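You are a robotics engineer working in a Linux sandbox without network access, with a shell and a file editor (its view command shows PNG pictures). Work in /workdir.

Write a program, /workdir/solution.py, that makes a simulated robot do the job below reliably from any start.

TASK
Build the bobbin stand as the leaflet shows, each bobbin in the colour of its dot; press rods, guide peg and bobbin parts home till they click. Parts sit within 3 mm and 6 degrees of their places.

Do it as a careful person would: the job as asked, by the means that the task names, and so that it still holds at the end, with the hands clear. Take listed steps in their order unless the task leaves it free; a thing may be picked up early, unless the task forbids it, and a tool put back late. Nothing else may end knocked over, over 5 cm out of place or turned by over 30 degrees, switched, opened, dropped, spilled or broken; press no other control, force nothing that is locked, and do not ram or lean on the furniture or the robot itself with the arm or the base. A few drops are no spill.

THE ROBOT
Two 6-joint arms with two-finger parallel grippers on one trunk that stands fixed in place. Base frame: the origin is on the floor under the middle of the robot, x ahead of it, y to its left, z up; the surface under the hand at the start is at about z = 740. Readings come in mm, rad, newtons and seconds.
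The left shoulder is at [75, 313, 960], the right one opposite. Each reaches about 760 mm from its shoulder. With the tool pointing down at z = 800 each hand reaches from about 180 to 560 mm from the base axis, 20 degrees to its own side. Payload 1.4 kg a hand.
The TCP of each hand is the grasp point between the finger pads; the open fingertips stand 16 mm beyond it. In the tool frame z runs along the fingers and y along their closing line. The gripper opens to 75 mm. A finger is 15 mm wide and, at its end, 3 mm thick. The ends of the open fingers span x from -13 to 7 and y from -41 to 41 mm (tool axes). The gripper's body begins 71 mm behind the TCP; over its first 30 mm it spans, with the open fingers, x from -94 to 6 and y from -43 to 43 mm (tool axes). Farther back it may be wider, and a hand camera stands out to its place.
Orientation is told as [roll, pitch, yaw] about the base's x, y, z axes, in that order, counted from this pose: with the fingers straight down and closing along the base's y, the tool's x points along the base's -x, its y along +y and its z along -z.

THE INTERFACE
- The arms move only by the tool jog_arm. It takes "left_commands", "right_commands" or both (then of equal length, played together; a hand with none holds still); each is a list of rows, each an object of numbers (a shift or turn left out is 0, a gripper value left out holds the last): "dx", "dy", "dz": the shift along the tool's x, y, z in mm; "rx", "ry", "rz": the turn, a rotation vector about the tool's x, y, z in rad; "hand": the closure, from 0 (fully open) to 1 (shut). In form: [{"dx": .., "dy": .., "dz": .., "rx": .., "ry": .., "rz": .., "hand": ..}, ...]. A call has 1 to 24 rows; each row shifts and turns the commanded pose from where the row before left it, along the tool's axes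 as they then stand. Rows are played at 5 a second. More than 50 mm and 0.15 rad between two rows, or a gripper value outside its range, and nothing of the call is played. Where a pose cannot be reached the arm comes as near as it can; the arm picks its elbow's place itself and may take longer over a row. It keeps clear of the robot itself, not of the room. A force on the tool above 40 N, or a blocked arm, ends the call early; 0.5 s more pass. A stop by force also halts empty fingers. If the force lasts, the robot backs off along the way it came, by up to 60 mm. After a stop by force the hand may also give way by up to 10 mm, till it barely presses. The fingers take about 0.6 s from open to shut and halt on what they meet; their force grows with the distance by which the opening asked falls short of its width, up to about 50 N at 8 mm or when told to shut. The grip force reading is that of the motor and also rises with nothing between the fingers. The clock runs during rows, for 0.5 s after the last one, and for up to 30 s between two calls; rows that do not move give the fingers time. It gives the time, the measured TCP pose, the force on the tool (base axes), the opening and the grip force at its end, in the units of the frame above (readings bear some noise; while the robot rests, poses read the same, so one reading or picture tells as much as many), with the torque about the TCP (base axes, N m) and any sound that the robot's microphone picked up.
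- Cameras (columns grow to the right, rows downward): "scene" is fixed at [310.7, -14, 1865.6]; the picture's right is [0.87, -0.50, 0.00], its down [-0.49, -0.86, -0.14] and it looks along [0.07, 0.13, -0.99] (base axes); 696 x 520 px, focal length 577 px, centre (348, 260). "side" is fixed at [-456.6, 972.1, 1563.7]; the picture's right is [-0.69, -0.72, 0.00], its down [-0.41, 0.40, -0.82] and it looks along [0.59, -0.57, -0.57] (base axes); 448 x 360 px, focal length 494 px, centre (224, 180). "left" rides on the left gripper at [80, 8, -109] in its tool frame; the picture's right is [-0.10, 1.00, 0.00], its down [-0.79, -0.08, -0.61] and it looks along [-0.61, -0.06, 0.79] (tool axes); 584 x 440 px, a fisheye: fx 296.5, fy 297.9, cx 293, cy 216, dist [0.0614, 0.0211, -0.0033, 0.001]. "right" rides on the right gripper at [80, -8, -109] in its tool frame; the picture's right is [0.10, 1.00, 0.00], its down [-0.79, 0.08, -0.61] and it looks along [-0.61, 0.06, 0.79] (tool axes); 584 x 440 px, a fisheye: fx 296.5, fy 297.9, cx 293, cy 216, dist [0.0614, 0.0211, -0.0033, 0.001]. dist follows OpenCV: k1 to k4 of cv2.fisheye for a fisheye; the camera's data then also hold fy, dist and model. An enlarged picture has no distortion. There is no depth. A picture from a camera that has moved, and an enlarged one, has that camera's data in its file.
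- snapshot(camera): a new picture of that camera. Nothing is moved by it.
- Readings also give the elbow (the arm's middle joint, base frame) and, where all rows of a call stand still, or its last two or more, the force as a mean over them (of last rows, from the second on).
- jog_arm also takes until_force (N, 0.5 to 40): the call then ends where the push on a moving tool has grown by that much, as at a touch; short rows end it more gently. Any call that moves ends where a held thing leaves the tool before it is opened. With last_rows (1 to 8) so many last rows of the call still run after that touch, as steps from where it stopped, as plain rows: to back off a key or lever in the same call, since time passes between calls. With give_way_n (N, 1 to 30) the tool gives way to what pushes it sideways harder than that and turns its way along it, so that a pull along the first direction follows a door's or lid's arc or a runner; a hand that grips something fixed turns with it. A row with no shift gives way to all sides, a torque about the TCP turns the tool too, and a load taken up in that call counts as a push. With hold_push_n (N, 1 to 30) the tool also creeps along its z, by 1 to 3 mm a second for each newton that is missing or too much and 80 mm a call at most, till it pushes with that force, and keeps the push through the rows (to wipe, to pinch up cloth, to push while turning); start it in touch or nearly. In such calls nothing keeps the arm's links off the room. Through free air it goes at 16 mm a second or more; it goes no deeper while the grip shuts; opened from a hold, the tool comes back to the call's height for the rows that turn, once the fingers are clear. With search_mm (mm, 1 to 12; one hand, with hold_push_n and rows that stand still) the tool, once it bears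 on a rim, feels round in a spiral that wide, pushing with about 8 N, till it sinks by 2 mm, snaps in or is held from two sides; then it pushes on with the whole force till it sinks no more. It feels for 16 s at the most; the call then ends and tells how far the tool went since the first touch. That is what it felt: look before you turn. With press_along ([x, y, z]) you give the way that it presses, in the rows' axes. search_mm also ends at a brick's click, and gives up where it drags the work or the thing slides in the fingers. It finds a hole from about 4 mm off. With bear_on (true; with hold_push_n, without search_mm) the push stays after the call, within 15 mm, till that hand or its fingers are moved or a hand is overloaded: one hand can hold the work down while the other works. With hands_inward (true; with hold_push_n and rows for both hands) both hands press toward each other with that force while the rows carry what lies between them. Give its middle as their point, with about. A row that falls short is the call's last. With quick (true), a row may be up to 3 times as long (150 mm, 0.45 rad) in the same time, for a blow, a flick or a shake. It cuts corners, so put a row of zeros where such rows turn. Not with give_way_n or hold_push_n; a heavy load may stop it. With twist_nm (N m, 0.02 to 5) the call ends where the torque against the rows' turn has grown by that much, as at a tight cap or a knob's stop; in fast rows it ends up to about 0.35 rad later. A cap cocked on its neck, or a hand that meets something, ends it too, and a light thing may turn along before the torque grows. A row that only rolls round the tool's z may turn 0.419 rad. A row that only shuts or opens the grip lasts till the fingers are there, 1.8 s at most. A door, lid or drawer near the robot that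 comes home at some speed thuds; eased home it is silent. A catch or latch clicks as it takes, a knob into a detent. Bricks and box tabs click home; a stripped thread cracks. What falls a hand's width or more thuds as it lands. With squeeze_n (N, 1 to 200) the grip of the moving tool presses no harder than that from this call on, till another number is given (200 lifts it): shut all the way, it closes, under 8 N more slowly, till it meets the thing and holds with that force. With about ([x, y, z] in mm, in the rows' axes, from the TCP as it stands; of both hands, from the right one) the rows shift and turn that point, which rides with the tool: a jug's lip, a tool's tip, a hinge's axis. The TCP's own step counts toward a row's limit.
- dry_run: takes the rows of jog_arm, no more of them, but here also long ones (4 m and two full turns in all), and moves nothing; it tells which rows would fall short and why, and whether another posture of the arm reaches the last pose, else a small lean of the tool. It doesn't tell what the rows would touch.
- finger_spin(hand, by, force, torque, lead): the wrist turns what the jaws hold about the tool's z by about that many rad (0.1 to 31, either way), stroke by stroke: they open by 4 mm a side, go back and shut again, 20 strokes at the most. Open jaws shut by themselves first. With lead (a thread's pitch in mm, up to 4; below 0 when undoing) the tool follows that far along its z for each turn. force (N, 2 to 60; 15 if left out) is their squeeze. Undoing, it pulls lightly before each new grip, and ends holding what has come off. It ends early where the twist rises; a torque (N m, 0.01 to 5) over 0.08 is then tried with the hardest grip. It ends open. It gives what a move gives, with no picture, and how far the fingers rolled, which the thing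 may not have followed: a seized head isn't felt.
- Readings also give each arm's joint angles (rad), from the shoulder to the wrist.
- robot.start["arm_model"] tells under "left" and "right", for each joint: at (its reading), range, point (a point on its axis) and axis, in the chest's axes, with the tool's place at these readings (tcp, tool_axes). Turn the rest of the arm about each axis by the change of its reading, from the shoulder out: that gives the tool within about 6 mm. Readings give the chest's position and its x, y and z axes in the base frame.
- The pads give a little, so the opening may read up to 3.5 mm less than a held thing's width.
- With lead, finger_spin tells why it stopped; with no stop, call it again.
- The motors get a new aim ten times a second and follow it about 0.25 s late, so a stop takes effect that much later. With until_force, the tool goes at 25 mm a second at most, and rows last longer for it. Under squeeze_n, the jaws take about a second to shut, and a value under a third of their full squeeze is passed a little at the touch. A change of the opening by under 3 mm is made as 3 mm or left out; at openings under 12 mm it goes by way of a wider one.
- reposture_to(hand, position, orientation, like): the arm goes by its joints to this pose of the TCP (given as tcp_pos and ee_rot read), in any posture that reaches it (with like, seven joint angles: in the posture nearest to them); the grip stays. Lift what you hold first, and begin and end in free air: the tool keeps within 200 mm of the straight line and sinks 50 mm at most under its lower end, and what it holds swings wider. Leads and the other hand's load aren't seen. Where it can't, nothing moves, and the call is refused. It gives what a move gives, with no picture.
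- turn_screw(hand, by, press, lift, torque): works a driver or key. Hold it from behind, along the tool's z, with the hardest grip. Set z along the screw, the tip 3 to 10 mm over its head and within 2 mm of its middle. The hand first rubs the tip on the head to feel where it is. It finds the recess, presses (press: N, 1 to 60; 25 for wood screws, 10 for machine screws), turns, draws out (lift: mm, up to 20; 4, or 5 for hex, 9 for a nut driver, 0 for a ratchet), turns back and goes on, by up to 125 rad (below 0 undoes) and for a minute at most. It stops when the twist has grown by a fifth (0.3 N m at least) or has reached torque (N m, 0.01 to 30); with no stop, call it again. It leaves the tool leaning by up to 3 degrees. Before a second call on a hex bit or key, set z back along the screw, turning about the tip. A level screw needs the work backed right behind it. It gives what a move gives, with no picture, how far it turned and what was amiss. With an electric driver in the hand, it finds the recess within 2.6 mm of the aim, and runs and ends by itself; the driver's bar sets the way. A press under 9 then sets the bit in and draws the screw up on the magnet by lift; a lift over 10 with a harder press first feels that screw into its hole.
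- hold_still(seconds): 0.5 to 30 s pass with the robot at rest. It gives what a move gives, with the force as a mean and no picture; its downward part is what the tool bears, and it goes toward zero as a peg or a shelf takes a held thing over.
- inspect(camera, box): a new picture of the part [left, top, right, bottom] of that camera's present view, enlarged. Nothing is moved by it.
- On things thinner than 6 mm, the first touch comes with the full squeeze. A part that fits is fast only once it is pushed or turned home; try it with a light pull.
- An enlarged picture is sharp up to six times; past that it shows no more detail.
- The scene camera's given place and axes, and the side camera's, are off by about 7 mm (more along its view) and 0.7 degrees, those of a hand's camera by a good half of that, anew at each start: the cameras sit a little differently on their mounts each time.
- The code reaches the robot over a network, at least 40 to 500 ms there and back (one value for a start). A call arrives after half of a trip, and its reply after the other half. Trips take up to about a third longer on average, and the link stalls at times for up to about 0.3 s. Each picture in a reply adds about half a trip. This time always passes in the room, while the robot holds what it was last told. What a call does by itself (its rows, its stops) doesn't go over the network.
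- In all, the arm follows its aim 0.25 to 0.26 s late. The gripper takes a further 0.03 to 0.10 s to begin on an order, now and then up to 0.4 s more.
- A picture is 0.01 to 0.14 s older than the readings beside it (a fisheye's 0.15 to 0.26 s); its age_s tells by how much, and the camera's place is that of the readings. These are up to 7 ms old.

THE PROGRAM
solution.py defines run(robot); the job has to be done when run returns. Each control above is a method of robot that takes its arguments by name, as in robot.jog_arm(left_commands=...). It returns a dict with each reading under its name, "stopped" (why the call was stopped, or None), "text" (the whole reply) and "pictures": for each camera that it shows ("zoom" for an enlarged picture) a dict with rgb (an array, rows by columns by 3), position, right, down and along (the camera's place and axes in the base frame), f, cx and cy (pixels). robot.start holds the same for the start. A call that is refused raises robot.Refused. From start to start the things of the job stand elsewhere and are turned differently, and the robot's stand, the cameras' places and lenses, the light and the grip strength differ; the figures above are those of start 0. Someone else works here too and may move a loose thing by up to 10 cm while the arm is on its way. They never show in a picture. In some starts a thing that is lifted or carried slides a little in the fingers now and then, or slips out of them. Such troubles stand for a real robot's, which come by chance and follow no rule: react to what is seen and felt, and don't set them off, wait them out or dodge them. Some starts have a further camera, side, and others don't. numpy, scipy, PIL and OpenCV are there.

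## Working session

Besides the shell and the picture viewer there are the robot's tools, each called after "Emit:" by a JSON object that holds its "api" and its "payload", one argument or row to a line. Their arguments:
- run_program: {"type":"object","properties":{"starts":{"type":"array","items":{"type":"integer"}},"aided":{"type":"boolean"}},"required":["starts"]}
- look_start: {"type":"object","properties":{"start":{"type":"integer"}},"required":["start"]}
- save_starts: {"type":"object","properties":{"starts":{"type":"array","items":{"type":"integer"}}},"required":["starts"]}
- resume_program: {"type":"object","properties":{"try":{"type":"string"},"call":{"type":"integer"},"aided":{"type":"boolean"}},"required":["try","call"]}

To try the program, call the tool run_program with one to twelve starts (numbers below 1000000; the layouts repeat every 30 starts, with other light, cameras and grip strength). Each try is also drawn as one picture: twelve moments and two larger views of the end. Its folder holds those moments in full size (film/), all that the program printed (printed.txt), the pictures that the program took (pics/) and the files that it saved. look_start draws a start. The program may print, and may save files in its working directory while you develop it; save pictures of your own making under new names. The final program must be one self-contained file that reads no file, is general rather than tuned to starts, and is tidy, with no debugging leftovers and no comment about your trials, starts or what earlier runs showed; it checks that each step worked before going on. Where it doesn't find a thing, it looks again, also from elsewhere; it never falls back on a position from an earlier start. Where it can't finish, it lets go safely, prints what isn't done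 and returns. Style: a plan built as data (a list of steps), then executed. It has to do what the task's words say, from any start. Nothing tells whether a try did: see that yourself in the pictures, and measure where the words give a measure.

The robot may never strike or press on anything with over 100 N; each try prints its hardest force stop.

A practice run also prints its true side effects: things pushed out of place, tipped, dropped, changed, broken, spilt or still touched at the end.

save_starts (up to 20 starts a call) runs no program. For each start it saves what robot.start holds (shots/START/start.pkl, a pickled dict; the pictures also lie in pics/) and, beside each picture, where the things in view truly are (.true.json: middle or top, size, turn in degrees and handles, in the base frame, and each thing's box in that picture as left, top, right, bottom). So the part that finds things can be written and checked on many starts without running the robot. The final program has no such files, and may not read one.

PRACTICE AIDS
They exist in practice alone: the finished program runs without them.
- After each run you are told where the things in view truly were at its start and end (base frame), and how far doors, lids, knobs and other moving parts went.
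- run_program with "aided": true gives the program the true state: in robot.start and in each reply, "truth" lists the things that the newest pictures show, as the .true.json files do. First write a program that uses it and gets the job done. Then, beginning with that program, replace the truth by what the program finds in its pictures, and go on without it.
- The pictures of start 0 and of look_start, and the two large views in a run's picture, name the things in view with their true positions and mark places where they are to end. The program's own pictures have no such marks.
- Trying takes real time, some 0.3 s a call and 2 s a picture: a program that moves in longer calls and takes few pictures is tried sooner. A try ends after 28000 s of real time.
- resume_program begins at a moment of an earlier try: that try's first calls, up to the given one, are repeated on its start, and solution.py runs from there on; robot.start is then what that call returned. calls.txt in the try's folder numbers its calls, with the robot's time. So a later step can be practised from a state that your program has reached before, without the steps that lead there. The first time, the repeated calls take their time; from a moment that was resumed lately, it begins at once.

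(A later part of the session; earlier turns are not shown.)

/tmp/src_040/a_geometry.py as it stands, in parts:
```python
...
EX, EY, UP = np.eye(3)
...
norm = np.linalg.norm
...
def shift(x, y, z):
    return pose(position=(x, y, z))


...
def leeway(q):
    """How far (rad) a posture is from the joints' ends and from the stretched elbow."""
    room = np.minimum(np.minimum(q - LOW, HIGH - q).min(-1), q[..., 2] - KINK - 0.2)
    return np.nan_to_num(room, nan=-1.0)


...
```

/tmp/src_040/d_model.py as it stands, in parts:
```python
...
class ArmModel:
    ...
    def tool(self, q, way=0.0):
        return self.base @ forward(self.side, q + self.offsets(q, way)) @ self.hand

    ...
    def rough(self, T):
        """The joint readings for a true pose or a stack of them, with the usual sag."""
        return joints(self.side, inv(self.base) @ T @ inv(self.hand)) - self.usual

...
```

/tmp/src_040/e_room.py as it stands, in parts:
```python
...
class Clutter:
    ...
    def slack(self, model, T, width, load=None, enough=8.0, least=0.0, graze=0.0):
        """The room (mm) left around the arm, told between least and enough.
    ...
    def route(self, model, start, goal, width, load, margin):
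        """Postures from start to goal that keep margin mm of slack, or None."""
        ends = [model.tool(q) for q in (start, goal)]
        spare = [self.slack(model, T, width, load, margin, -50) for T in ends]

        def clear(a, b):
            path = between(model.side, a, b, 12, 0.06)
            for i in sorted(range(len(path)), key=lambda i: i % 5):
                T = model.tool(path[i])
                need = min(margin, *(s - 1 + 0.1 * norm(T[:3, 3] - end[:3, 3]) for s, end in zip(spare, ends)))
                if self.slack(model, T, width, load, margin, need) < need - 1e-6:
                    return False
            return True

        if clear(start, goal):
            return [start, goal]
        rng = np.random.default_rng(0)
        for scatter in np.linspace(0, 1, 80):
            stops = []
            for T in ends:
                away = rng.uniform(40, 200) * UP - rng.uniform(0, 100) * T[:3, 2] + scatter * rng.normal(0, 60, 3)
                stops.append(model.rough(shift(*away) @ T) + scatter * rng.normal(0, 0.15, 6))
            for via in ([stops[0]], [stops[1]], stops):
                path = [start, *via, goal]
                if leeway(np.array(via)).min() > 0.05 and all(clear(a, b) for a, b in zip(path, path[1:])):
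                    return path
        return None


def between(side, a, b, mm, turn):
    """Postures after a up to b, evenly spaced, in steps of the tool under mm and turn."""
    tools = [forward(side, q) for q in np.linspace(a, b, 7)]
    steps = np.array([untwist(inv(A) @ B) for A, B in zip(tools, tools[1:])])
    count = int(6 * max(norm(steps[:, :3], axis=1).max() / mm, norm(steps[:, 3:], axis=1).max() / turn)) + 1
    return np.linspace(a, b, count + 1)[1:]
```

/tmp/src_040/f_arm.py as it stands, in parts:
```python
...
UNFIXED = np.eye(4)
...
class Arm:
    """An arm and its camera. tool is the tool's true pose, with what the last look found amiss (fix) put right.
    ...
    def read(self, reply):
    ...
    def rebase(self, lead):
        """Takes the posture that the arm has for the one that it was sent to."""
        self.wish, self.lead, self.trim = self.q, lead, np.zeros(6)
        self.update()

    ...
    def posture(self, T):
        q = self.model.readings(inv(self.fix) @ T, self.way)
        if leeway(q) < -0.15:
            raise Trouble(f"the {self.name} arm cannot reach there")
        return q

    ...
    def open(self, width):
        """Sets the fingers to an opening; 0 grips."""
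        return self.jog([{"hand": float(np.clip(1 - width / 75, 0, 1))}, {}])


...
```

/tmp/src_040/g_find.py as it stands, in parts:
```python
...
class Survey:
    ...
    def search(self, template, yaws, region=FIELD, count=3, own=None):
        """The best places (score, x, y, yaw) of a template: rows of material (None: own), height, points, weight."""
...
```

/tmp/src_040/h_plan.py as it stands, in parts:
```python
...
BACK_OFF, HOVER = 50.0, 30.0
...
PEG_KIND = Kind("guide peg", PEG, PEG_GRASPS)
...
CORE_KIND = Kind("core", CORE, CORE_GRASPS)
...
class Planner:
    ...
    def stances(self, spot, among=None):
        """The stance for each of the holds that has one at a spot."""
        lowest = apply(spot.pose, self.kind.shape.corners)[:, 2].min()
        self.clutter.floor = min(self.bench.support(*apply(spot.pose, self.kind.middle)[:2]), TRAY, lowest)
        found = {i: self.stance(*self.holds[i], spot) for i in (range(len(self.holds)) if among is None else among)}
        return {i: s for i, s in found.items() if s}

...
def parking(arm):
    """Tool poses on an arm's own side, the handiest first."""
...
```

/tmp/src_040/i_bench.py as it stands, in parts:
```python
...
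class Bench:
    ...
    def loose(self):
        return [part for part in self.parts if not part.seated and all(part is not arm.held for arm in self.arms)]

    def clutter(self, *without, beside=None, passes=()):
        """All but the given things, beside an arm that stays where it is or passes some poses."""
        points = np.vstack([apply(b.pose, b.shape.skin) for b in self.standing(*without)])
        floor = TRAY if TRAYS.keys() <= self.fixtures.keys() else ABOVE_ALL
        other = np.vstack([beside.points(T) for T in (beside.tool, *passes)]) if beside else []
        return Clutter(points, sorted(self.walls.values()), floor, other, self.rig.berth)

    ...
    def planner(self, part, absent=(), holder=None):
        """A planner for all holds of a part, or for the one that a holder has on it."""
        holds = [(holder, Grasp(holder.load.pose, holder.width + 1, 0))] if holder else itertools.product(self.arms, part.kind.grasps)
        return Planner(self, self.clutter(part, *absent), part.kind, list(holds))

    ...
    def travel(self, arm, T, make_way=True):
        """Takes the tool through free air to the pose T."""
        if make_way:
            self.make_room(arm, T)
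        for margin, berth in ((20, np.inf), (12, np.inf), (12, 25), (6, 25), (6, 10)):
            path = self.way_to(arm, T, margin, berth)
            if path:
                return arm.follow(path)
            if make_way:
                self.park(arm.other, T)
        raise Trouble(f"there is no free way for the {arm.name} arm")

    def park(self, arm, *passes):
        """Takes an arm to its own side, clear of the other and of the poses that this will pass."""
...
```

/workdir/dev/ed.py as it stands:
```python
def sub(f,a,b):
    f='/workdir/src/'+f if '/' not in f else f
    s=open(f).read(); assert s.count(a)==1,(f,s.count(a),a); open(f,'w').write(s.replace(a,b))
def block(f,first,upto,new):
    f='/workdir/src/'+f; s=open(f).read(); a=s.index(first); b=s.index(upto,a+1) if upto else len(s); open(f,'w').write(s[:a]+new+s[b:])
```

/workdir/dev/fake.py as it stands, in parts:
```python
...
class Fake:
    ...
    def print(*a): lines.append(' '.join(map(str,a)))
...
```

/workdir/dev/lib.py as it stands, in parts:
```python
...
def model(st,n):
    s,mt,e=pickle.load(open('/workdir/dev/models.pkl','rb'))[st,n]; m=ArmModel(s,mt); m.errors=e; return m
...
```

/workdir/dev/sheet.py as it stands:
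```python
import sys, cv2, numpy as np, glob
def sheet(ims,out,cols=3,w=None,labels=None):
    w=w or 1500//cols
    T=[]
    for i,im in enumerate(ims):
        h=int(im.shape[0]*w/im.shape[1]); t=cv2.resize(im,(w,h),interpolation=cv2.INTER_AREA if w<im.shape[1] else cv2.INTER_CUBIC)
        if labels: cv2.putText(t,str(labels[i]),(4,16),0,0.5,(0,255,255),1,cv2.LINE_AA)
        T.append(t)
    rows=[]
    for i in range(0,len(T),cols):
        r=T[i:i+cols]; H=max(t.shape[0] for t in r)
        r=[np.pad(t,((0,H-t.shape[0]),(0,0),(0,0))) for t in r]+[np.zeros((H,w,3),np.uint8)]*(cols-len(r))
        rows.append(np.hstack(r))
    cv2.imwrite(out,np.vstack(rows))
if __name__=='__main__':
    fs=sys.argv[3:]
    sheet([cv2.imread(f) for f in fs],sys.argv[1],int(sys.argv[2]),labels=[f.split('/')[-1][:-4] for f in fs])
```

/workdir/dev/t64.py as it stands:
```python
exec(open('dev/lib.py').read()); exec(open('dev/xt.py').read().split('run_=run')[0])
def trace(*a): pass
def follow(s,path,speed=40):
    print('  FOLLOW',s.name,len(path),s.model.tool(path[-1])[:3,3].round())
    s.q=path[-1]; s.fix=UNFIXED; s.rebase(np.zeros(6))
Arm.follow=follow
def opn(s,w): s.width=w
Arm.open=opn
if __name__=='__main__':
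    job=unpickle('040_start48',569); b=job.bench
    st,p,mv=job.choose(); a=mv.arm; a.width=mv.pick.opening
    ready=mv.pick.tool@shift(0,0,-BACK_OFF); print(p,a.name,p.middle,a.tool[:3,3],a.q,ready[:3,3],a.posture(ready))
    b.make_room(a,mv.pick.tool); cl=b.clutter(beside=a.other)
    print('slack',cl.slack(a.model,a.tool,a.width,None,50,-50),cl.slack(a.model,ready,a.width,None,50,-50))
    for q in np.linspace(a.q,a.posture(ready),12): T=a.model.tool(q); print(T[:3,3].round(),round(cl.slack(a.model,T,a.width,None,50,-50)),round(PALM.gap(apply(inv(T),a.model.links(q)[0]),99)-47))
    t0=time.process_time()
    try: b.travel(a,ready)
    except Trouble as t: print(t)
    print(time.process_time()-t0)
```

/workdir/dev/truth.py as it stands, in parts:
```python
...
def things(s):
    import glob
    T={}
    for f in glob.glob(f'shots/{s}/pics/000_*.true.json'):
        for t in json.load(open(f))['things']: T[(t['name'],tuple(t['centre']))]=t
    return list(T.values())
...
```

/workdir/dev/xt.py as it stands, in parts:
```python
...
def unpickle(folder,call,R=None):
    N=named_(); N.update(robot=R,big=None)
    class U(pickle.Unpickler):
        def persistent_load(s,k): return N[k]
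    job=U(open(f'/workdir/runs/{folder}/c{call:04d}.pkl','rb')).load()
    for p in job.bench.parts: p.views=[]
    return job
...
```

```bash
cd /workdir; cat tt.sh tr.sh; cat dev/ed.py; grep -n "TROUBLE\|CHECKPOINT\|===" runs/040_start35/trace.txt | head -40; cat src/d_model.py
```

```text
#!/bin/bash
# tt.sh run_startN nth-trouble lines-before [lines-after]
f=/workdir/runs/$1/trace.txt; n=$(grep -n TROUBLE $f | sed -n "$2p" | cut -d: -f1)
sed -n "$((n-$3)),$((n+${4:-0}))p" $f | grep -v -e 'spare$' -e 'taken$' -e neighbour -e '^plank' | sed 's/  */ /g; s/\[ /[/g; s/ \]/]/g' | awk '/^ pic/{printf " #%s",$2;next}{printf "\n%s",$0}' | cut -c1-130; echo
#!/bin/bash
# tr.sh run_startN [from-pattern] [lines] : compact trace
sed -n "/${2:-.}/,\$p" /workdir/runs/$1*/trace.txt | grep -v -e '^settle' -e '^lift' -e 'spare$' -e 'taken$' | sed 's/  */ /g; s/\[ /[/g; s/ \]/]/g' | awk '/^ pic/{printf " #%s",$2;next}{printf "\n%s",$0}' | cut -c1-150 | head -${3:-60}; echo
def sub(f,a,b):
    f='/workdir/src/'+f if '/' not in f else f
    s=open(f).read(); assert s.count(a)==1,(f,s.count(a),a); open(f,'w').write(s.replace(a,b))
def block(f,first,upto,new):
    f='/workdir/src/'+f; s=open(f).read(); a=s.index(first); b=s.index(upto,a+1) if upto else len(s); open(f,'w').write(s[:a]+new+s[b:])
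156:CHECKPOINT 89 cpu 23
243:=== guide peg right -3.53 40 50 rest 320.5
251:TROUBLE the guide peg is not where it was
254:TROUBLE there is no free way for the right arm
257:TROUBLE there is no free way for the right arm
260:TROUBLE there is no free way for the right arm
263:TROUBLE there is no free way for the right arm
266:TROUBLE there is no free way for the right arm
269:TROUBLE there is no free way for the right arm
272:TROUBLE there is no free way for the right arm
275:TROUBLE there is no free way for the right arm
278:TROUBLE there is no free way for the right arm
281:TROUBLE there is no free way for the right arm
284:TROUBLE there is no free way for the right arm
287:TROUBLE there is no free way for the right arm
290:TROUBLE there is no free way for the right arm
291:TROUBLE there is no free way for the right arm
292:TROUBLE there is no free way for the right arm
293:TROUBLE there is no free way for the right arm


# --------------------------------------------------------------- calibration

class ArmModel:
    """Where a tool truly is for given joint readings, learned from looks at the plank.

    The unknowns are the errors of the arm's base and of the hand, the joints' zero errors,
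    their sag under the links' weight, and the play of the first joint.
    """

    SCALE = np.r_[[15] * 3, [0.015] * 3, [3] * 3, [0.01] * 3, [0.025] * 6,
                  [0.0005, 0.001, 0.003, 0.006, 0.002], 0.001]
    USUAL = np.r_[8, 0, 0, 0, -0.012, 0, [0] * 9, 0.03, 0, 0, [0.0005, 0.0007, 0.007, 0.012, 0], -0.0015]
    TYPICAL = np.array([0, 0.5, 1.7, 0.5, 1.57, 0])

    def __init__(self, side, mount):
        self.side, self.mount, self.looks = side, mount, []
        self.adopt(np.zeros(len(self.SCALE)))

    def adopt(self, errors):
        self.errors, self.values = errors, self.USUAL + errors * self.SCALE
        self.base = shift(*column(self.side)) @ twist(self.values[:6]) @ shift(*-column(self.side))
        self.hand, self.sag = twist(self.values[6:12]), np.r_[0, self.values[18:23]]
        self.usual = self.offsets(self.TYPICAL)

    def offsets(self, q, way=0.0):
        return self.values[12:18] + self.sag * weight_torques(self.side, q) + np.r_[self.values[23] * way, np.zeros(5)]

    def tool(self, q, way=0.0):
        return self.base @ forward(self.side, q + self.offsets(q, way)) @ self.hand

    def links(self, q):
        """Points along the axis of the upper arm, and along those of the forearm, the wrist and its motor."""
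        points, axes, _ = chain(self.side, q + self.usual)
        shoulder, elbow, fore, wrist, motor = apply(self.base, np.r_[points, [points[3] + 66 * self.side * axes[4]]])
        lower = np.r_[np.linspace(elbow, fore, 9), np.linspace(fore, wrist, 3)[1:], np.linspace(fore, motor, 4)[1:]]
        return np.linspace(shoulder, elbow, 9), lower

    def rough(self, T):
        """The joint readings for a true pose or a stack of them, with the usual sag."""
        return joints(self.side, inv(self.base) @ T @ inv(self.hand)) - self.usual

    def readings(self, T, way=0.0):
        """The joint readings at which the tool truly has the pose T."""
        q = self.rough(T)
        true = q + self.usual
        for _ in range(3):
            q = true - self.offsets(q, way)
        return q

    def strained(self, q, point, force):
        """The posture to aim at for a point of the tool to exert a force (N) in the posture q."""
        return q + push_torques(self.side, q, point, force) * (1 / STIFFNESS + self.sag)

    def give(self, q, point, force):
        """How far (mm) the aim has to lie beyond the tool to press down with a force; too far, and the robot stops."""
        return norm((forward(self.side, self.strained(q, point, -force * UP)) - forward(self.side, q))[:3, 3])

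    def learn(self, q, way, camera, plank):
        """Adds a look in which the plank, seen from the pose camera, was aligned as the body plank."""
        back = np.kron(np.eye(2), plank.pose[:3, :3].T)
        noise = back @ (plank.covariance + spread(0.4, 0.1)) @ back.T
        self.looks.append((q, way, inv(camera) @ plank.pose, np.linalg.cholesky(np.linalg.inv(noise)).T))

    def misfits(self, plank, errors):
        self.adopt(errors)
        return np.array([weight @ untwist(inv(plank) @ self.tool(q, way) @ self.mount @ seen)
                         for q, way, seen, weight in self.looks])

    def solve(self, plank):
        errors = self.errors
        for _ in range(3):
            misfit = self.misfits(plank, errors)
            trust = np.repeat(1 / np.sqrt(1 + (misfit ** 2).sum(1) / 25), 6)
            slopes = np.array([(self.misfits(plank, errors + 1e-4 * e) - misfit).ravel() * trust / 1e-4
                               for e in np.eye(len(errors))])
            information = slopes @ slopes.T + np.eye(len(errors))
            errors = errors - np.linalg.solve(information, slopes @ (misfit.ravel() * trust) + errors)
        return norm(self.misfits(plank, errors), axis=1)
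```

```bash
cd /workdir; cat > /tmp/e1.py <<'EOF'
import sys; sys.path.insert(0,'dev')
from ed import *
sub('e_room.py','''        """Postures from start to goal that keep margin mm of slack, or None."""
''','''        """Postures from start to goal that keep margin mm of slack, or None.

        Branches grow from both ends, mostly upwards and backwards, until two of them can be joined.
        """
''')
block('e_room.py','        if clear(start, goal):','def between','''        def shortened(path):
            if len(path) == 2:
                return path
            skip = next((i for i in range(len(path) - 1, 1, -1) if clear(path[0], path[i])), 1)
            return [path[0], *shortened(path[skip:])] if skip < len(path) - 1 else [path[0], path[-1]]

        if clear(start, goal):
            return [start, goal]
        rng, trees = np.random.default_rng(0), ([[start]], [[goal]])
        for turn in range(int(2400 / margin)):
            own, far = trees[turn % 2], trees[1 - turn % 2]
            branch = own[rng.integers(len(own)) * (rng.random() < 0.7)]
            T, size = model.tool(branch[-1]), rng.uniform(0.1, 1)
            away = rng.uniform(0, 200) * UP - rng.uniform(0, 100) * T[:3, 2] + rng.normal(0, min(10 + turn, 70), 3)
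            q = model.rough(shift(*size * away) @ T) + size * rng.normal(0, min(turn / 200, 0.25), 6)
            if leeway(q) > 0.05 and clear(branch[-1], q):
                own.append([*branch, q])
                for other in [far[0], *sorted(far[1:], key=lambda other: norm(other[-1] - q))[:1]]:
                    if clear(q, other[-1]):
                        return shortened([*own[-1], *other[::-1]][::-1 if turn % 2 else 1])
        return None


''')
sub('i_bench.py','((20, np.inf), (12, np.inf), (12, 25), (6, 25), (6, 10))','((20, np.inf), (12, np.inf), (6, 20), (5, 10))')
EOF
python /tmp/e1.py; python dev/t64.py 2>&1 | tail -20; sed -n 238,256p runs/040_start35/trace.txt | cut -c1-160
```

```text
teal core left [480.  -70.  756.5] [ 309.9   309.08 1015.1 ] [-0.07 -0.35  2.    1.05  1.56 -0.  ] [441.47 -84.02 805.  ] [0.85 1.09 0.87 1.   2.05 1.22]
  FOLLOW right 2 [ 310. -310. 1010.]
slack 50.0 5.886295676036525
[ 310.  309. 1015.] 50 52
[ 339.  290. 1017.] 50 52
[ 367.  267. 1014.] 50 52
[ 395.  238. 1007.] 50 52
[419. 205. 995.] 50 52
[439. 168. 979.] 50 52
[455. 127. 959.] 50 52
[465.  85. 934.] 50 52
[469.  41. 907.] 50 52
[466.  -2. 875.] 22 52
[457. -45. 841.] 9 52
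[442. -84. 805.] 6 52
  FOLLOW left 3 [442. -84. 805.]
0.25865975799999985
  guess orange core 0.5 0.1 [ 181.86 -113.59  775.58] spare
   pic 6
  followed [ 3. -6.  2.  4.  2.  0.]
examine 0.49 0.3 [-0.27 -2.26  6.85 -8.13 -0.52  0.48]
   pic 7
=== guide peg right -3.53 40 50 rest 320.5
  followed [-1.  6. -4. -8. -5.  4.]
round 0.49 65 [-1.53  1.8  -0.81]
  neighbour rod 0.0 0.0
  neighbour rod 0.91 22
  neighbour rod 0.97 39
sharpen guide peg 0.24 0.25 181 [-1.88 -0.7  -1.19 -0.81  1.5   0.  ]
   pic 8
TROUBLE the guide peg is not where it was
plank 0.94 218
  plank moved by 0.02
TROUBLE there is no free way for the right arm
plank 0.93 218
  plank moved by 0.04
```

```bash
cd /workdir; cat > dev/t65.py <<'EOF'
exec(open('dev/t64.py').read().split("if __name__")[0])
import glob,sys
def follow(s,path,speed=40):
    s.last=path; s.q=path[-1]; s.fix=UNFIXED; s.rebase(np.zeros(6))
Arm.follow=follow
for st in sys.argv[1:]:
    folder=f'040_start{st}'; call=int(sorted(glob.glob(f'runs/{folder}/c0*.pkl'))[0][-8:-4])
    job=unpickle(folder,call); b=job.bench
    for a in b.arms: b.park(a)
    out=[]
    for p in b.loose():
        if p.lost or p.kind not in (PEG_KIND,CORE_KIND): continue
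        pl=b.planner(p); stc=pl.stances(p.spot)
        for i in sorted(stc,key=lambda i:-stc[i].score-pl.holds[i][1].merit)[:1]:
            a=pl.holds[i][0]; ready=stc[i].tool@shift(0,0,-BACK_OFF)
            for w in (stc[i].opening,75):
                for a2 in b.arms: a2.q=a2.model.rough(parking(a2)[0]); a2.rebase(np.zeros(6))
                a.q=a.posture(ready); a.rebase(np.zeros(6)); a.width=w
                sl=b.clutter(beside=a.other).slack(a.model,ready,w,None,30,-50)
                t0=time.process_time()
                try: b.travel(a,parking(a)[0]); r=len(a.last)
                except Trouble as t: r='FAIL'
                out.append(f'{p.kind.name[-4:]} w{w:.0f} s{sl:.0f} n{r} {time.process_time()-t0:.1f}s')
    print(st,' | '.join(out),flush=True)
EOF
(python dev/t65.py 35 48 31 43 37 &  python dev/t65.py 30 32 33 41 44; wait)
```

```text
35 core w57 s14 n2 0.1s | core w75 s14 n2 0.1s | core w57 s12 n3 0.1s | core w75 s20 n3 0.1s | core w57 s20 n2 0.1s | core w75 s26 n2 0.1s
30 core w57 s14 n3 0.1s | core w75 s15 n2 0.1s | core w47 s16 n4 0.4s | core w75 s16 n4 0.4s
48  peg w32 s30 n2 0.1s |  peg w75 s24 n2 0.1s | core w41 s13 n2 0.1s | core w75 s3 n2 0.1s | core w47 s10 n3 0.1s | core w75 s2 n3 0.1s
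32  peg w42 s27 n2 0.1s |  peg w75 s19 n2 0.1s | core w41 s19 n2 0.1s | core w75 s22 n2 0.1s | core w57 s23 n2 0.1s | core w75 s27 n2 0.1s | core w57 s21 n2 0.1s | core w75 s20 n2 0.1s
33  peg w42 s30 n2 0.1s |  peg w75 s30 n2 0.1s | core w47 s14 n2 0.1s | core w75 s16 n3 0.1s | core w57 s23 n2 0.1s | core w75 s27 n2 0.1s | core w57 s21 n2 0.1s | core w75 s21 n2 0.1s
31  peg w42 s13 n2 0.1s |  peg w75 s11 n2 0.1s | core w57 s-19 n3 1.0s | core w75 s-19 n3 1.0s | core w57 s23 n2 0.1s | core w75 s26 n2 0.1s | core w57 s-12 n2 0.2s | core w75 s-12 n2 0.2s
41  peg w42 s14 n2 0.1s |  peg w75 s8 n2 0.1s | core w57 s20 n2 0.1s | core w75 s25 n2 0.1s | core w57 s20 n2 0.1s | core w75 s26 n2 0.1s | core w57 s20 n2 0.1s | core w75 s24 n2 0.1s
43 core w75 s14 n2 0.1s | core w75 s14 n2 0.1s | core w41 s5 n2 0.1s | core w75 s5 n2 0.1s | core w57 s9 n2 0.1s | core w75 s9 n2 0.1s
37  peg w42 s14 n2 0.1s |  peg w75 s14 n2 0.1s | core w57 s14 n2 0.1s | core w75 s14 n2 0.1s | core w47 s12 n2 0.1s | core w75 s3 n2 0.1s | core w57 s-2 n2 0.2s | core w75 s-2 n2 0.2s
44  peg w42 s30 n2 0.1s |  peg w75 s20 n2 0.1s | core w41 s18 n2 0.1s | core w75 s16 n2 0.1s | core w47 s18 n2 0.1s | core w75 s14 n2 0.1s | core w57 s6 n2 0.1s | core w75 s3 n2 0.1s
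```

```bash
cd /workdir; cat > dev/t66.py <<'EOF'
exec(open('dev/t64.py').read().split("if __name__")[0])
job=unpickle('040_start35',89); b=job.bench
peg=b.parts[0]; print(peg.lost,peg.middle,[ (str(p),p.lost) for p in b.parts if p.lost])
EOF
python dev/t66.py; grep -n "guess guide\|examine\|tray" runs/040_start35/trace.txt | head -30; python - <<'EOF'
exec(open('/workdir/dev/truth.py').read())
import inspect
print(open('/workdir/dev/truth.py').read()[:800])
EOF
```

```text
True [ 645.84 -176.47  750.65] [('guide peg', np.True_)]
55:tray 1.05 0.86 446.0 422.0 88.0
122:tray 1.02 0.77 428.0 -210.0 270.0
131:  guess guide peg 0.87 0.54 [ 643.93 -177.81  749.34] 
133:  guess guide peg 0.87 0.51 [ 645.92 -179.31  749.98] taken
139:  guess guide peg 0.58 0.44 [ 648.43 -152.18  749.48] spare
140:  guess guide peg 0.58 0.39 [ 648.11 -157.77  749.56] taken
141:  guess guide peg 0.57 0.3 [727.64 -95.38 748.9 ] spare
142:  guess guide peg 0.57 0.28 [724.77 -92.31 749.67] spare
154:examine 0.37 0.3 [ 0.36  1.28 -1.41 -0.78 -3.38 -0.02]
167:tray 1.0 0.76 428.0 -210.0 270.0
175:  guess guide peg 0.85 0.57 [ 642.27 -178.8   749.15] 
176:  guess guide peg 0.85 0.57 [ 645.6  -178.39  750.17] taken
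182:  guess guide peg 0.61 0.43 [ 648.77 -159.69  748.14] taken
183:  guess guide peg 0.61 0.43 [ 647.71 -161.32  748.69] taken
184:  guess guide peg 0.59 0.35 [738.11 -91.53 750.12] spare
187:  guess guide peg 0.59 0.24 [743.55 -97.14 749.52] spare
198:examine 0.35 0.21 [-1.44  0.15  0.33 -0.93  0.67  0.03]
214:tray 1.08 0.76 428.0 -210.0 270.0
225:  guess guide peg 0.85 0.41 [ 645.03 -166.61  749.21] 
226:  guess guide peg 0.85 0.38 [ 644.61 -161.45  750.87] 
230:  guess guide peg 0.58 0.47 [ 645.58 -186.68  751.25] 
231:  guess guide peg 0.58 0.33 [ 643.01 -191.93  750.66] taken
232:  guess guide peg 0.58 0.28 [729.47 -92.84 750.5 ] spare
233:  guess guide peg 0.58 0.27 [724.68 -94.91 747.78] spare
241:examine 0.49 0.3 [-0.27 -2.26  6.85 -8.13 -0.52  0.48]
0 holes R [591, 560, 542, 495] L [282, 357, 436, 375] | R: rod [437, 416, 398] peg [216] core [221, 369, 281] rail [285] | L: whorl [322, 397, 322] end [363, 454, 292]
1 holes R [450, 492, 546, 475] L [339, 416, 497, 481] | R: rod [454, 454, 460] peg [396] core [217, 309, 209] rail [363] | L: whorl [216, 411, 352] end [505, 448, 319]
2 holes R [511, 541, 583, 610] L [488, 416, 351, 422] | R: rod [478, 462, 451] peg [420] core [288, 207, 270] rail [343] | L: whorl [288, 444, 424] end [205, 378, 348]
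3 holes R [474, 473, 488, 534] L [593, 510, 428, 492] | R: rod [450, 451, 459] peg [244] core [428, 252, 264] rail [362] | L: whorl [188, 393, 353] end [233, 410, 314]
4 holes R [526, 566, 617, 545] L [383, 468, 555, 525] | R: rod [502, 496, 496] peg [271] core [345, 298, 453] rail [401] | L: whorl [302, 517, 418] end [231, 508, 342]
5 holes R [477, 545, 618, 551] L [387, 454, 527, 523] | R: rod [515, 501, 490] peg [596] core [321, 212, 244] rail [390] | L: whorl [345, 487, 424] end [256, 363, 354]
6 holes R [660, 574, 487, 522] L [475, 452, 447, 391] | R: rod [477, 469, 465] peg [430] core [302, 234, 221] rail [362] | L: whorl [247, 435, 388] end [221, 478, 344]
7 holes R [546, 521, 510, 569] L [522, 434, 346, 395] | R: rod [505, 505, 510] peg [547] core [266, 459, 280] rail [413] | L: whorl [306, 465, 404] end [244, 536, 335]
8 holes R [544, 526, 522, 466] L [331, 413, 497, 441] | R: rod [458, 452, 450] peg [220] core [198, 274, 191] rail [377] | L: whorl [261, 461, 340] end [244, 372, 360]
9 holes R [415, 475, 543, 474] L [399, 467, 541, 536] | R: rod [446, 440, 441] peg [284] core [178, 232, 260] rail [344] | L: whorl [255, 360, 314] end [206, 474, 187]
10 holes R [485, 508, 544, 474] L [317, 403, 490, 459] | R: rod [471, 459, 452] peg [523] core [238, 182, 309] rail [360] | L: whorl [241, 430, 369] end [188, 497, 337]
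11 holes R [562, 638, 716, 653] L [401, 470, 544, 538] | R: rod [561, 545, 531] peg [385] core [275, 328, 415] rail [444] | L: whorl [391, 530, 484] end [297, 426, 619]
12 holes R [524, 516, 524, 574] L [459, 371, 284, 340] | R: rod [468, 460, 456] peg [290] core [305, 297, 211] rail [362] | L: whorl [257, 424, 366] end [167, 450, 287]
13 holes R [598, 528, 466, 537] L [529, 454, 384, 387] | R: rod [506, 496, 491] peg [530] core [273, 299, 356] rail [407] | L: whorl [309, 462, 419] end [247, 568, 376]
14 holes R [556, 571, 599, 531] L [296, 384, 472, 430] | R: rod [484, 466, 453] peg [326] core [290, 303, 262] rail [366] | L: whorl [309, 497, 225] end [357, 479, 381]
15 holes R [558, 568, 592, 525] L [401, 487, 574, 524] | R: rod [545, 545, 550] peg [514] core [309, 499, 340] rail [454] | L: whorl [318, 570, 420] end [285, 554, 420]
16 holes R [514, 546, 591, 520] L [339, 425, 512, 481] | R: rod [491, 476, 467] peg [493] core [227, 423, 331] rail [377] | L: whorl [311, 466, 416] end [276, 523, 332]
17 holes R [396, 477, 560, 539] L [561, 553, 558, 609] | R: rod [497, 504, 516] peg [299] core [468, 385, 233] rail [419] | L: whorl [281, 489, 395] end [251, 556, 411]
18 holes R [450, 405, 376, 336] L [317, 399, 483, 428] | R: rod [376, 378, 385] peg [250] core [323, 145, 385] rail [288] | L: whorl [206, 390, 291] end [212, 395, 288]
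19 holes R [673, 634, 605, 565] L [471, 521, 580, 509] | R: rod [588, 568, 551] peg [308] core [352, 385, 453] rail [468] | L: whorl [327, 528, 463] end [284, 561, 411]
import json, pickle, numpy as np
def things(s):
    import glob
    T={}
    for f in glob.glob(f'shots/{s}/pics/000_*.true.json'):
        for t in json.load(open(f))['things']: T[(t['name'],tuple(t['centre']))]=t
    return list(T.values())
if __name__=='__main__':
  for s in range(20):
    T=things(s); P=[t for t in T if 'plank' in t['name']][0]; a=np.radians(P['yaw']); R=np.array([[np.cos(a),-np.sin(a)],[np.sin(a),np.cos(a)]])
    H=np.array([[-88,16],[0,16],[88,16],[44,-40]])@R.T+P['centre'][:2]
    d=lambda p,s: np.linalg.norm(np.atleast_2d(p)[:,:2]-[60,300*s],axis=1).astype(int).tolist()
    g=lambda n: np.array([t['centre'] for t in T if n in t['name']])
    print(s,'holes R',d(H,-1),'L',d(H,1),'| R: rod',d(g('rod'),-1),'peg',d(g('peg'),-1),'core',d([t['centre'] for t in T if t['na
```

```bash
cd /workdir; python - <<'EOF'
import sys; sys.argv=['x']
src=open('/workdir/dev/truth.py').read().split("if __name__")[0]; exec(src)
for t in things(5):
    if any(k in t['name'] for k in ('peg','rod','rack','leaflet')): print({k:v for k,v in t.items() if k!='box'})
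EOF
cat dev/trace.py; ls runs/040_start35/*.png runs/040_start35/*.jpg 2>/dev/null | head -20
```

```text
{'name': 'white guide peg', 'centre': [644.0, -178.0, 749.0], 'size': [18.0, 18.0, 60.0], 'yaw': 177.0, 'tilt': 90, 'foot_top_z': [738.0, 760.0]}
{'name': 'steel bobbin rod', 'centre': [547.0, -131.0, 820.0], 'size': [8.0, 8.0, 148.0], 'yaw': -90.0, 'tilt': 0, 'foot_top_z': [746.0, 894.0]}
{'name': 'steel bobbin rod', 'centre': [547.0, -181.0, 820.0], 'size': [8.0, 8.0, 148.0], 'yaw': -90.0, 'tilt': 0, 'foot_top_z': [746.0, 894.0]}
{'name': 'steel bobbin rod', 'centre': [546.0, -231.0, 820.0], 'size': [8.0, 8.0, 148.0], 'yaw': -90.0, 'tilt': 0, 'foot_top_z': [746.0, 894.0]}
import pickle, time
np.set_printoptions(precision=2, suppress=True, linewidth=170)
def deg(v): return np.r_[v[:3],np.degrees(v[3:])]
def trace(*a):
    with open('trace.txt','a') as f: print(*[round(x,2) if isinstance(x,float) else x for x in a],file=f)
def draw(v,bodies,k=1,col=None,box=None):
    im=cv2.resize(np.clip(v.rgb[...,::-1],0,255).astype(np.uint8),None,fx=k,fy=k,interpolation=cv2.INTER_CUBIC)
    for i,b in enumerate(bodies):
        if b.spread is None or not (b.shape.rings or b.shape.lines or b.shape.flanks): continue
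        P,u,n,g=visible_edges(v,b,bodies)
        for p in u: cv2.circle(im,tuple(int(x*16) for x in (p+.5)*k-.5),12,col or [(0,255,0),(255,255,0),(0,255,255),(0,0,255)][i%4],-1,cv2.LINE_AA,4)
    return im
SHOT=[0]
def show(tag,views,bodies):
    SHOT[0]+=1; trace('   pic',SHOT[0]); ims=[draw(v,bodies) for v in views]; H=max(i.shape[0] for i in ims)
    if len(ims)>4: ims=[cv2.resize(i,None,fx=.7,fy=.7,interpolation=cv2.INTER_AREA) for i in ims]; H=ims[0].shape[0]
    cv2.imwrite(f'v{SHOT[0]:03d}_{tag.replace(" ","_")}.jpg',np.hstack([np.pad(i,((0,H-i.shape[0]),(0,0),(0,0))) for i in ims]),[1,88])
def true_pose(t):
    n=t['name']; c=np.array(t['centre']); y=np.radians(t['yaw'])
    if 'plank' in n: return flat(*c[:2],770,y)
    if 'tray' in n: return flat(*c[:2],740,y)
    return flat(*c,y)@pose(rot(-EX*np.radians(t['tilt'])))@shift(0,0,-t['size'][2]/2)
def true_kind(n):
    return next((k for k in (ROD_KIND,CORE_KIND,PEG_KIND,WHORL_KIND,END_KIND,RAIL_KIND) if n.endswith(k.name)),None)
LOG=[]
runs/040_start35/film.png
runs/040_start35/v001_survey.jpg
runs/040_start35/v002_survey.jpg
runs/040_start35/v003_examine.jpg
runs/040_start35/v004_survey.jpg
runs/040_start35/v005_examine.jpg
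runs/040_start35/v006_survey.jpg
runs/040_start35/v007_examine.jpg
runs/040_start35/v008_sharpen.jpg
```

```bash
cd /workdir; python dev/sheet.py /tmp/s.png 2 runs/040_start35/v003_examine.jpg runs/040_start35/v005_examine.jpg runs/040_start35/v007_examine.jpg runs/040_start35/v008_sharpen.jpg
```

```text
(no output)
```

View /tmp/s.png

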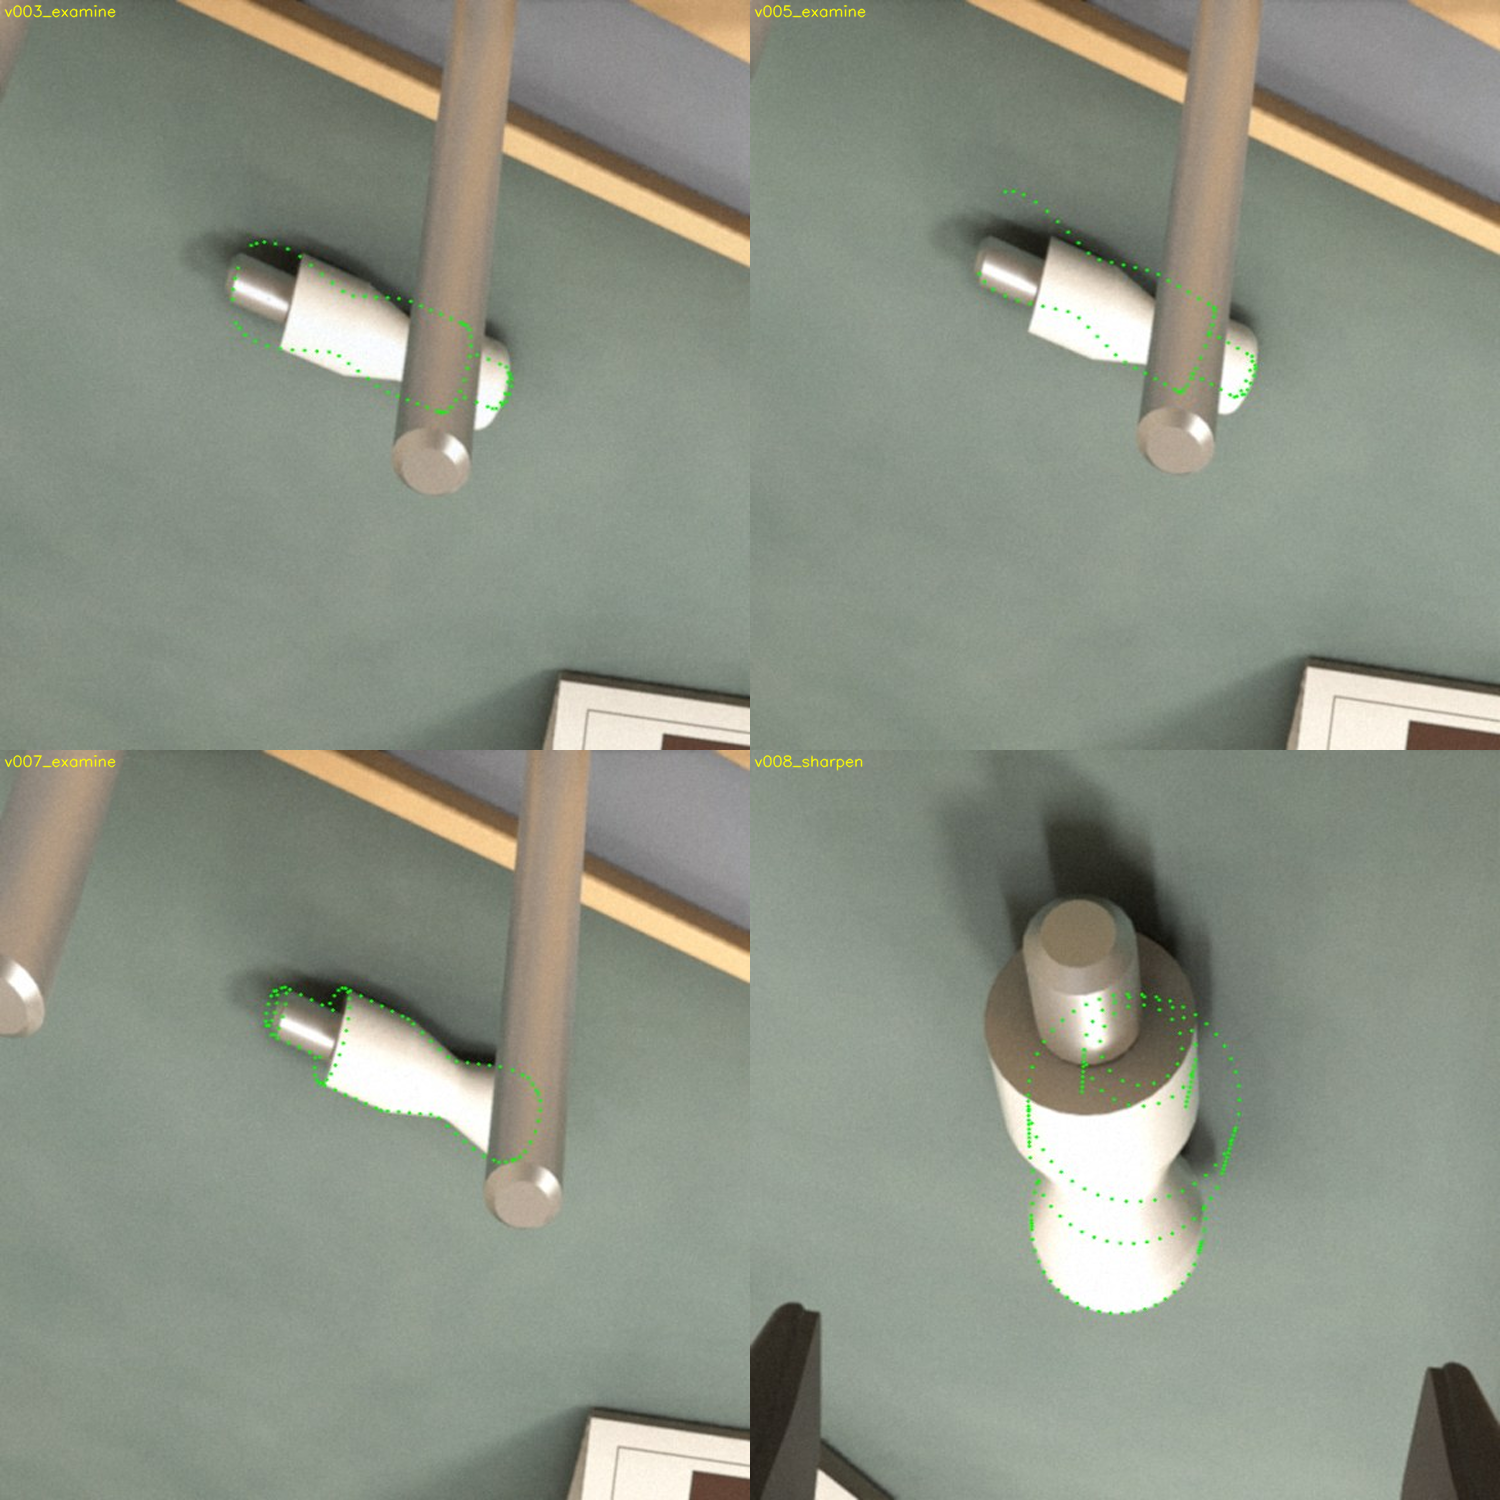

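```bash
cd /workdir; python - <<'EOF'
import glob,re,collections,numpy as np
S=collections.defaultdict(list); big=[]
for f in sorted(glob.glob('runs/040_start*/trace.txt')):
    kind=None; prev=False
    for l in open(f):
        if l.startswith('==='): kind=re.search(r'(peg|rod|whorl|core|end|rail)',l).group(1)
        if l.startswith('feel'):
            w=l.split(); v=[float(x) for x in re.findall(r'-?\d+\.?\d*',l[l.index('['):])]
            if not prev: S[kind].append((float(w[1]),float(w[2])))
            if np.linalg.norm(v[:3])>5 or np.linalg.norm(v[3:])>9: big.append((f[9:16],kind,w[1],w[2],np.round(v)))
            prev=True
        else: prev=False
for k,v in S.items(): v=np.array(v); print(k,len(v),np.percentile(v[:,0],[0,5,25,50,75]).round(2),np.percentile(v[:,1],[0,25,50]))
for b in big: print(*b)
EOF
grep -n "^feel\|^===\|TROUBLE" runs/040_start44/trace.txt | sed -n 1,24p | cut -c1-110; sed -n 95,179p src/b_shapes.py
```

```text
peg 34 [0.23 0.58 0.7  0.78 0.83] [ 57.  72. 102.]
rod 72 [0.79 0.83 0.9  0.94 0.98] [60.  66.  70.5]
whorl 66 [0.76 0.79 0.84 0.88 0.91] [301.   354.25 383.  ]
core 82 [0.1  0.52 0.62 0.67 0.72] [185.   220.25 254.5 ]
end 63 [0.67 0.72 0.76 0.8  0.83] [379. 391. 397.]
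rail 22 [0.76 0.78 0.91 0.96 0.99] [ 81.  114.5 134.5]
156:=== guide peg right -0.83 1 0 rest 145.5
172:feel 0.71 163 [ 0.04  0.27  0.1  -0.24 -0.22  0.14]
179:=== guide peg left -0.56 40 -50 seat 187.3
197:feel 0.8 75 [-0.48  0.19  0.25 -0.57 -0.07 -0.47]
201:feel 0.8 74 [-0.25 -0.06  0.32 -0.   -0.   -0.07]
228:=== rod left -0.51 55 55 seat 263.6
246:feel 0.96 69 [-0.67  0.77 -0.21 -0.16  0.01 -0.06]
250:feel 0.93 70 [-0.02 -0.02 -0.01 -0.01  0.07  0.03]
280:=== rod right -0.56 35 35 seat 360.7
294:feel 0.82 76 [ 0.9  -0.5   0.85 -0.26  0.57  0.26]
299:feel 0.79 76 [ 0.04  0.01  0.06  0.42 -2.09 -0.29]
317:TROUBLE something is in the way of the right hand
322:feel 0.8 81 [ 0.32 -0.06 -0.21 -0.    2.97  0.  ]
340:TROUBLE something is in the way of the right hand
345:feel 0.79 78 [ 0.26  0.04  0.13  0.34  0.37 -0.26]
363:TROUBLE something is in the way of the right hand
368:TROUBLE the right arm fell short
403:=== rod left -2.31 40 -50 seat 523.3
418:TROUBLE something is in the way of the left hand
450:=== rod right -0.96 55 55 seat 574.0
457:TROUBLE the rod is not where it was
493:=== rod left -0.74 55 55 seat 626.7
507:feel 0.88 69 [-0.55  0.41 -0.3  -0.28  0.12  0.23]
511:feel 0.9 69 [ 0.    0.01  0.12 -0.01 -0.06  0.01]
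def circle(centre, radius, n):
    a = np.arange(n) * 2 * np.pi / n
    out = np.c_[np.cos(a), np.sin(a), 0 * a]
    return centre + radius * out, np.cross(UP, out)


ROD_HOLES = [np.array([x, 16.0, 0]) for x in (-88, 0, 88)]
DOTS = [np.array([x, -40.0, 0.5]) for x in (-88, 0, 88)]
PEG_HOLE = np.array([44.0, -40.0, 0])


def plank_shape():
    shape = Shape().box((-135, -60, -30), (135, 60, 0), edges=False).frame(135, 60, 0)
    shape.lines += [(np.array([x, y, -26.0]), np.array([x, y, -1.0])) for x in (-135, 135) for y in (-60, 60)]
    shape.circles((5.1, 0), at=PEG_HOLE[:2])
    for hole, dot in zip(ROD_HOLES, DOTS):
        shape.circles((4.6, 0), at=hole[:2]).circles((9, dot[2]), at=dot[:2])
    return shape


def disc(shape):
    return shape.turned((29, 10), (30, 11), (30, 17), (29, 18)).circles((30, 11), (30, 17), (29, 18))


def tray_shape():
    shape = Shape()
    for s in (1, -1):
        shape.box(*np.sort([(s * 125, -170, 0), (s * 130, 170, 12)], 0), edges=False)
        shape.box(*np.sort([(-130, s * 165, 0), (130, s * 170, 12)], 0), edges=False)
    return shape.frame(130, 170, 12).frame(125, 165, 12)


def finger_pieces(shape, sign=1, half=0.0):
    """Adds one finger, its outline given as x, z and the y of its inner and outer faces."""
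    tip, neck = [(7, 16, 0, 3), (-4, 16, 0, 3)], [(7, -10, 0.5, 7.3), (-29, -10, 1, 7.3)]
    waist = [(7, -36, 1, 18), (-56, -36, 2, 14)]
    heel = [(7, -50, 1.5, 24), (-94, -52, 2, 22), (7, -64, 2, 24), (-94, -64, 2, 24)]
    for outline in (tip + neck, neck + waist, waist + heel):
        shape.hull([(x, sign * (half + y), z) for x, z, *faces in outline for y in faces])
    return shape


def hand_body():
    return Shape().box((-94, -48, -98), (8, 48, -64), edges=False).box((-88, -31, -195), (-13, 31, -98), edges=False)


def palm_shape():
    """The gripper's body and motor, and the camera on its stalk."""
    cube = np.array(list(itertools.product((-13, 13), (-21, 21), (-13, 13))))
    return hand_body().box((-14, -12, -125), (75, 12, -113)).hull(cube @ rot(EY * 0.657) + (86, 0, -122))


@functools.lru_cache(None)
def gripper_shape(width):
    """What a gripper at an opening hides from a camera."""
    return finger_pieces(finger_pieces(hand_body(), 1, width / 2), -1, width / 2)


def finger_outline(width):
    """The edges of the fingers that stand against the background in their own camera's picture."""
    shape = Shape()
    lines = [((-6, -0.15, 14), (-37.9, 1.56, -20)), ((7, 3.3, 14), (7, 7.04, -7)), ((7, 8.38, -13), (7, 21.84, -45)),
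             ((6.3, 0.3, 16), (6.3, 2.3, 16)), ((5, 0.23, 16), (-3, 0.23, 16))]
    shape.lines = [(np.array(line) + (0, width / 2, 0)) * (1, sign, 1) for line in lines for sign in (1, -1)]
    return shape


FINGER, PALM = finger_pieces(Shape()), palm_shape()
PLANK = plank_shape()
DISC_TRAY = tray_shape()
CORE_TRAY = tray_shape().box((-92, 106, 6), (92, 134, 30))
RACK_HOLES = [np.array([x, 120.0, 6]) for x in (-80, -30, 20, 80)]
STAND = Shape().box((20, -435, 800), (165, 435, 897)).box((-90, -45, 897), (10, 45, 1300))
STAND.box((15, 255, 897), (110, 345, 1000)).box((15, -345, 897), (110, -255, 1000))
LEAFLET = Shape().hull([(x, y, z) for x, z in ((0, 0), (150, 260), (200, 0)) for y in (-210, 210)])
RAIL = Shape().box((-105, -11, 0), (105, 11, 20))
ROD = Shape().turned((3, 0), (4, 1), (4, 147), (3, 148)).circles((3, 0), (3, 148))
PEG = (Shape().turned((3.2, 0), (4.4, 1.4), (4.4, 12.9)).turned((8.9, 12.9), (8.9, 27), (5.4, 38.9))
       .turned((5.4, 38.9), (8.9, 51.4), (8.9, 56.5), (7.3, 59.3), (4, 60.7), (1, 61)).circles((3.2, 0), (4.4, 1.4), (8.9, 12.9)))
WHORL = (disc(Shape()).turned((20, 0), (20, 4), (17, 10)).turned((7.8, 18), (7.8, 26.8), (6.6, 28))
         .circles((20, 0), (7.8, 18), (7.8, 26.8), (5, 28)))
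END = (disc(Shape()).turned((6.6, 0), (7.8, 1.2), (7.8, 10)).turned((12.2, 18), (12.2, 29), (11.2, 30))
       .circles((6.6, 0), (12.2, 18), (12.2, 29), (5.4, 30)))
CORE = (Shape().turned((11.5, 0), (12, 0.5), (12, 69.5), (11.5, 70)).turned((15.9, 8), (16.55, 8.7), (16.55, 61.3), (15.9, 62))
        .circles((12, 0.5), (8.6, 0), (15.9, 8), (15.9, 62), (12, 69.5), (8.6, 70)))
```

```bash
cd /workdir; grep -n "^feel 0\.[0-4]" runs/040_start*/trace.txt | cut -c1-120; sed -n 292,300p runs/040_start44/trace.txt | cut -c1-120; grep -n "feel" -A1 runs/040_start44/trace.txt | sed -n 16,30p | grep pic
```

```text
runs/040_start32/trace.txt:251:feel 0.23 65 [-1.42 -0.32 -0.92  0.93 -0.43  0.47]
runs/040_start32/trace.txt:657:feel 0.1 322 [-0.64  0.19 -1.17  0.08  3.64  0.2 ]
runs/040_start41/trace.txt:671:feel 0.38 276 [ 0.01 -0.99  0.19 -0.19  0.05 -0.54]
runs/040_start41/trace.txt:672:feel 0.38 276 [ 0.01 -1.01  0.18 -0.14  0.03 -0.51]
runs/040_start41/trace.txt:673:feel 0.38 276 [ 0.01 -1.02  0.18 -0.14  0.03 -0.51]
runs/040_start43/trace.txt:766:feel 0.46 191 [-0.62 -0.28  0.21  0.16 -1.22 -0.01]
runs/040_start43/trace.txt:767:feel 0.47 191 [-0.62 -0.28  0.22  0.16 -1.23 -0.01]
runs/040_start43/trace.txt:768:feel 0.46 191 [-0.62 -0.28  0.22  0.16 -1.23 -0.01]
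runs/040_start48/trace.txt:582:feel 0.14 317 [ 1.16 -0.5   1.26  0.54  0.7  -0.69]
runs/040_start48/trace.txt:583:feel 0.32 299 [ 3.08 -3.45  0.35  3.37 -3.06  1.53]
settle [ 0.49  0.57 -0.58  0.28 -0.04  0.05] 0.95
grip 7.0 [-0.14  0.01  0.  ]
feel 0.82 76 [ 0.9  -0.5   0.85 -0.26  0.57  0.26]
   pic 21
CHECKPOINT 218 cpu 55
  followed [ 1. -3.  3.  0.  3.  3.]
  followed [ -1.  -4.   9. -14.  -7.   3.]
feel 0.79 76 [ 0.04  0.01  0.06  0.42 -2.09 -0.29]
   pic 22
295-   pic 21
300-   pic 22
323-   pic 25
346-   pic 28
508-   pic 39
```

```bash
cd /workdir; for s in 32:251 32:657 48:582; do f=runs/040_start${s%:*}/trace.txt; n=${s#*:}; sed -n "$((n-2)),$((n+5))p" $f | cut -c1-110; echo; done; python dev/sheet.py /tmp/s.png 3 runs/040_start44/v021_feel.jpg runs/040_start44/v022_feel.jpg runs/040_start44/v039_feel.jpg
```

```text
settle [-0.77  0.66  1.14 -0.04 -0.    0.13] 1.52
grip 17.2 [-0.91  1.18  1.43]
feel 0.23 65 [-1.42 -0.32 -0.92  0.93 -0.43  0.47]
feel 0.73 66 [-3.34  0.41  0.97  2.51  0.67  2.45]
   pic 12
CHECKPOINT 152 cpu 62
  followed [-2. -3.  3. -1.  3.  9.]
feel 0.84 67 [-0.26 -0.27 -0.25  0.46 -1.22  0.16]

settle [ 0.12 -0.91  0.93  0.23 -0.17 -0.35] 1.31
grip 32.0 [-1.4  -2.07  5.61]
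feel 0.1 322 [-0.64  0.19 -1.17  0.08  3.64  0.2 ]
feel 0.54 313 [ 0.05  3.25 -1.3  -0.72 -0.85  0.9 ]
feel 0.61 311 [ 0.02  3.16 -1.5  -0.61 -1.12  1.  ]
   pic 66
CHECKPOINT 534 cpu 128
  followed [ 7.  3. -3. -3.  3.  9.]

settle [-0.48 -0.24  0.04  0.18  0.16  0.08] 0.54
grip 31.5 [-0.11  0.02  0.98]
feel 0.14 317 [ 1.16 -0.5   1.26  0.54  0.7  -0.69]
feel 0.32 299 [ 3.08 -3.45  0.35  3.37 -3.06  1.53]
feel 0.7 306 [ 1.52 -4.08  0.79  4.13 -1.69 -0.54]
   pic 61
CHECKPOINT 481 cpu 148
  followed [  1.  -2.  15. -16.   7.  -3.]
```

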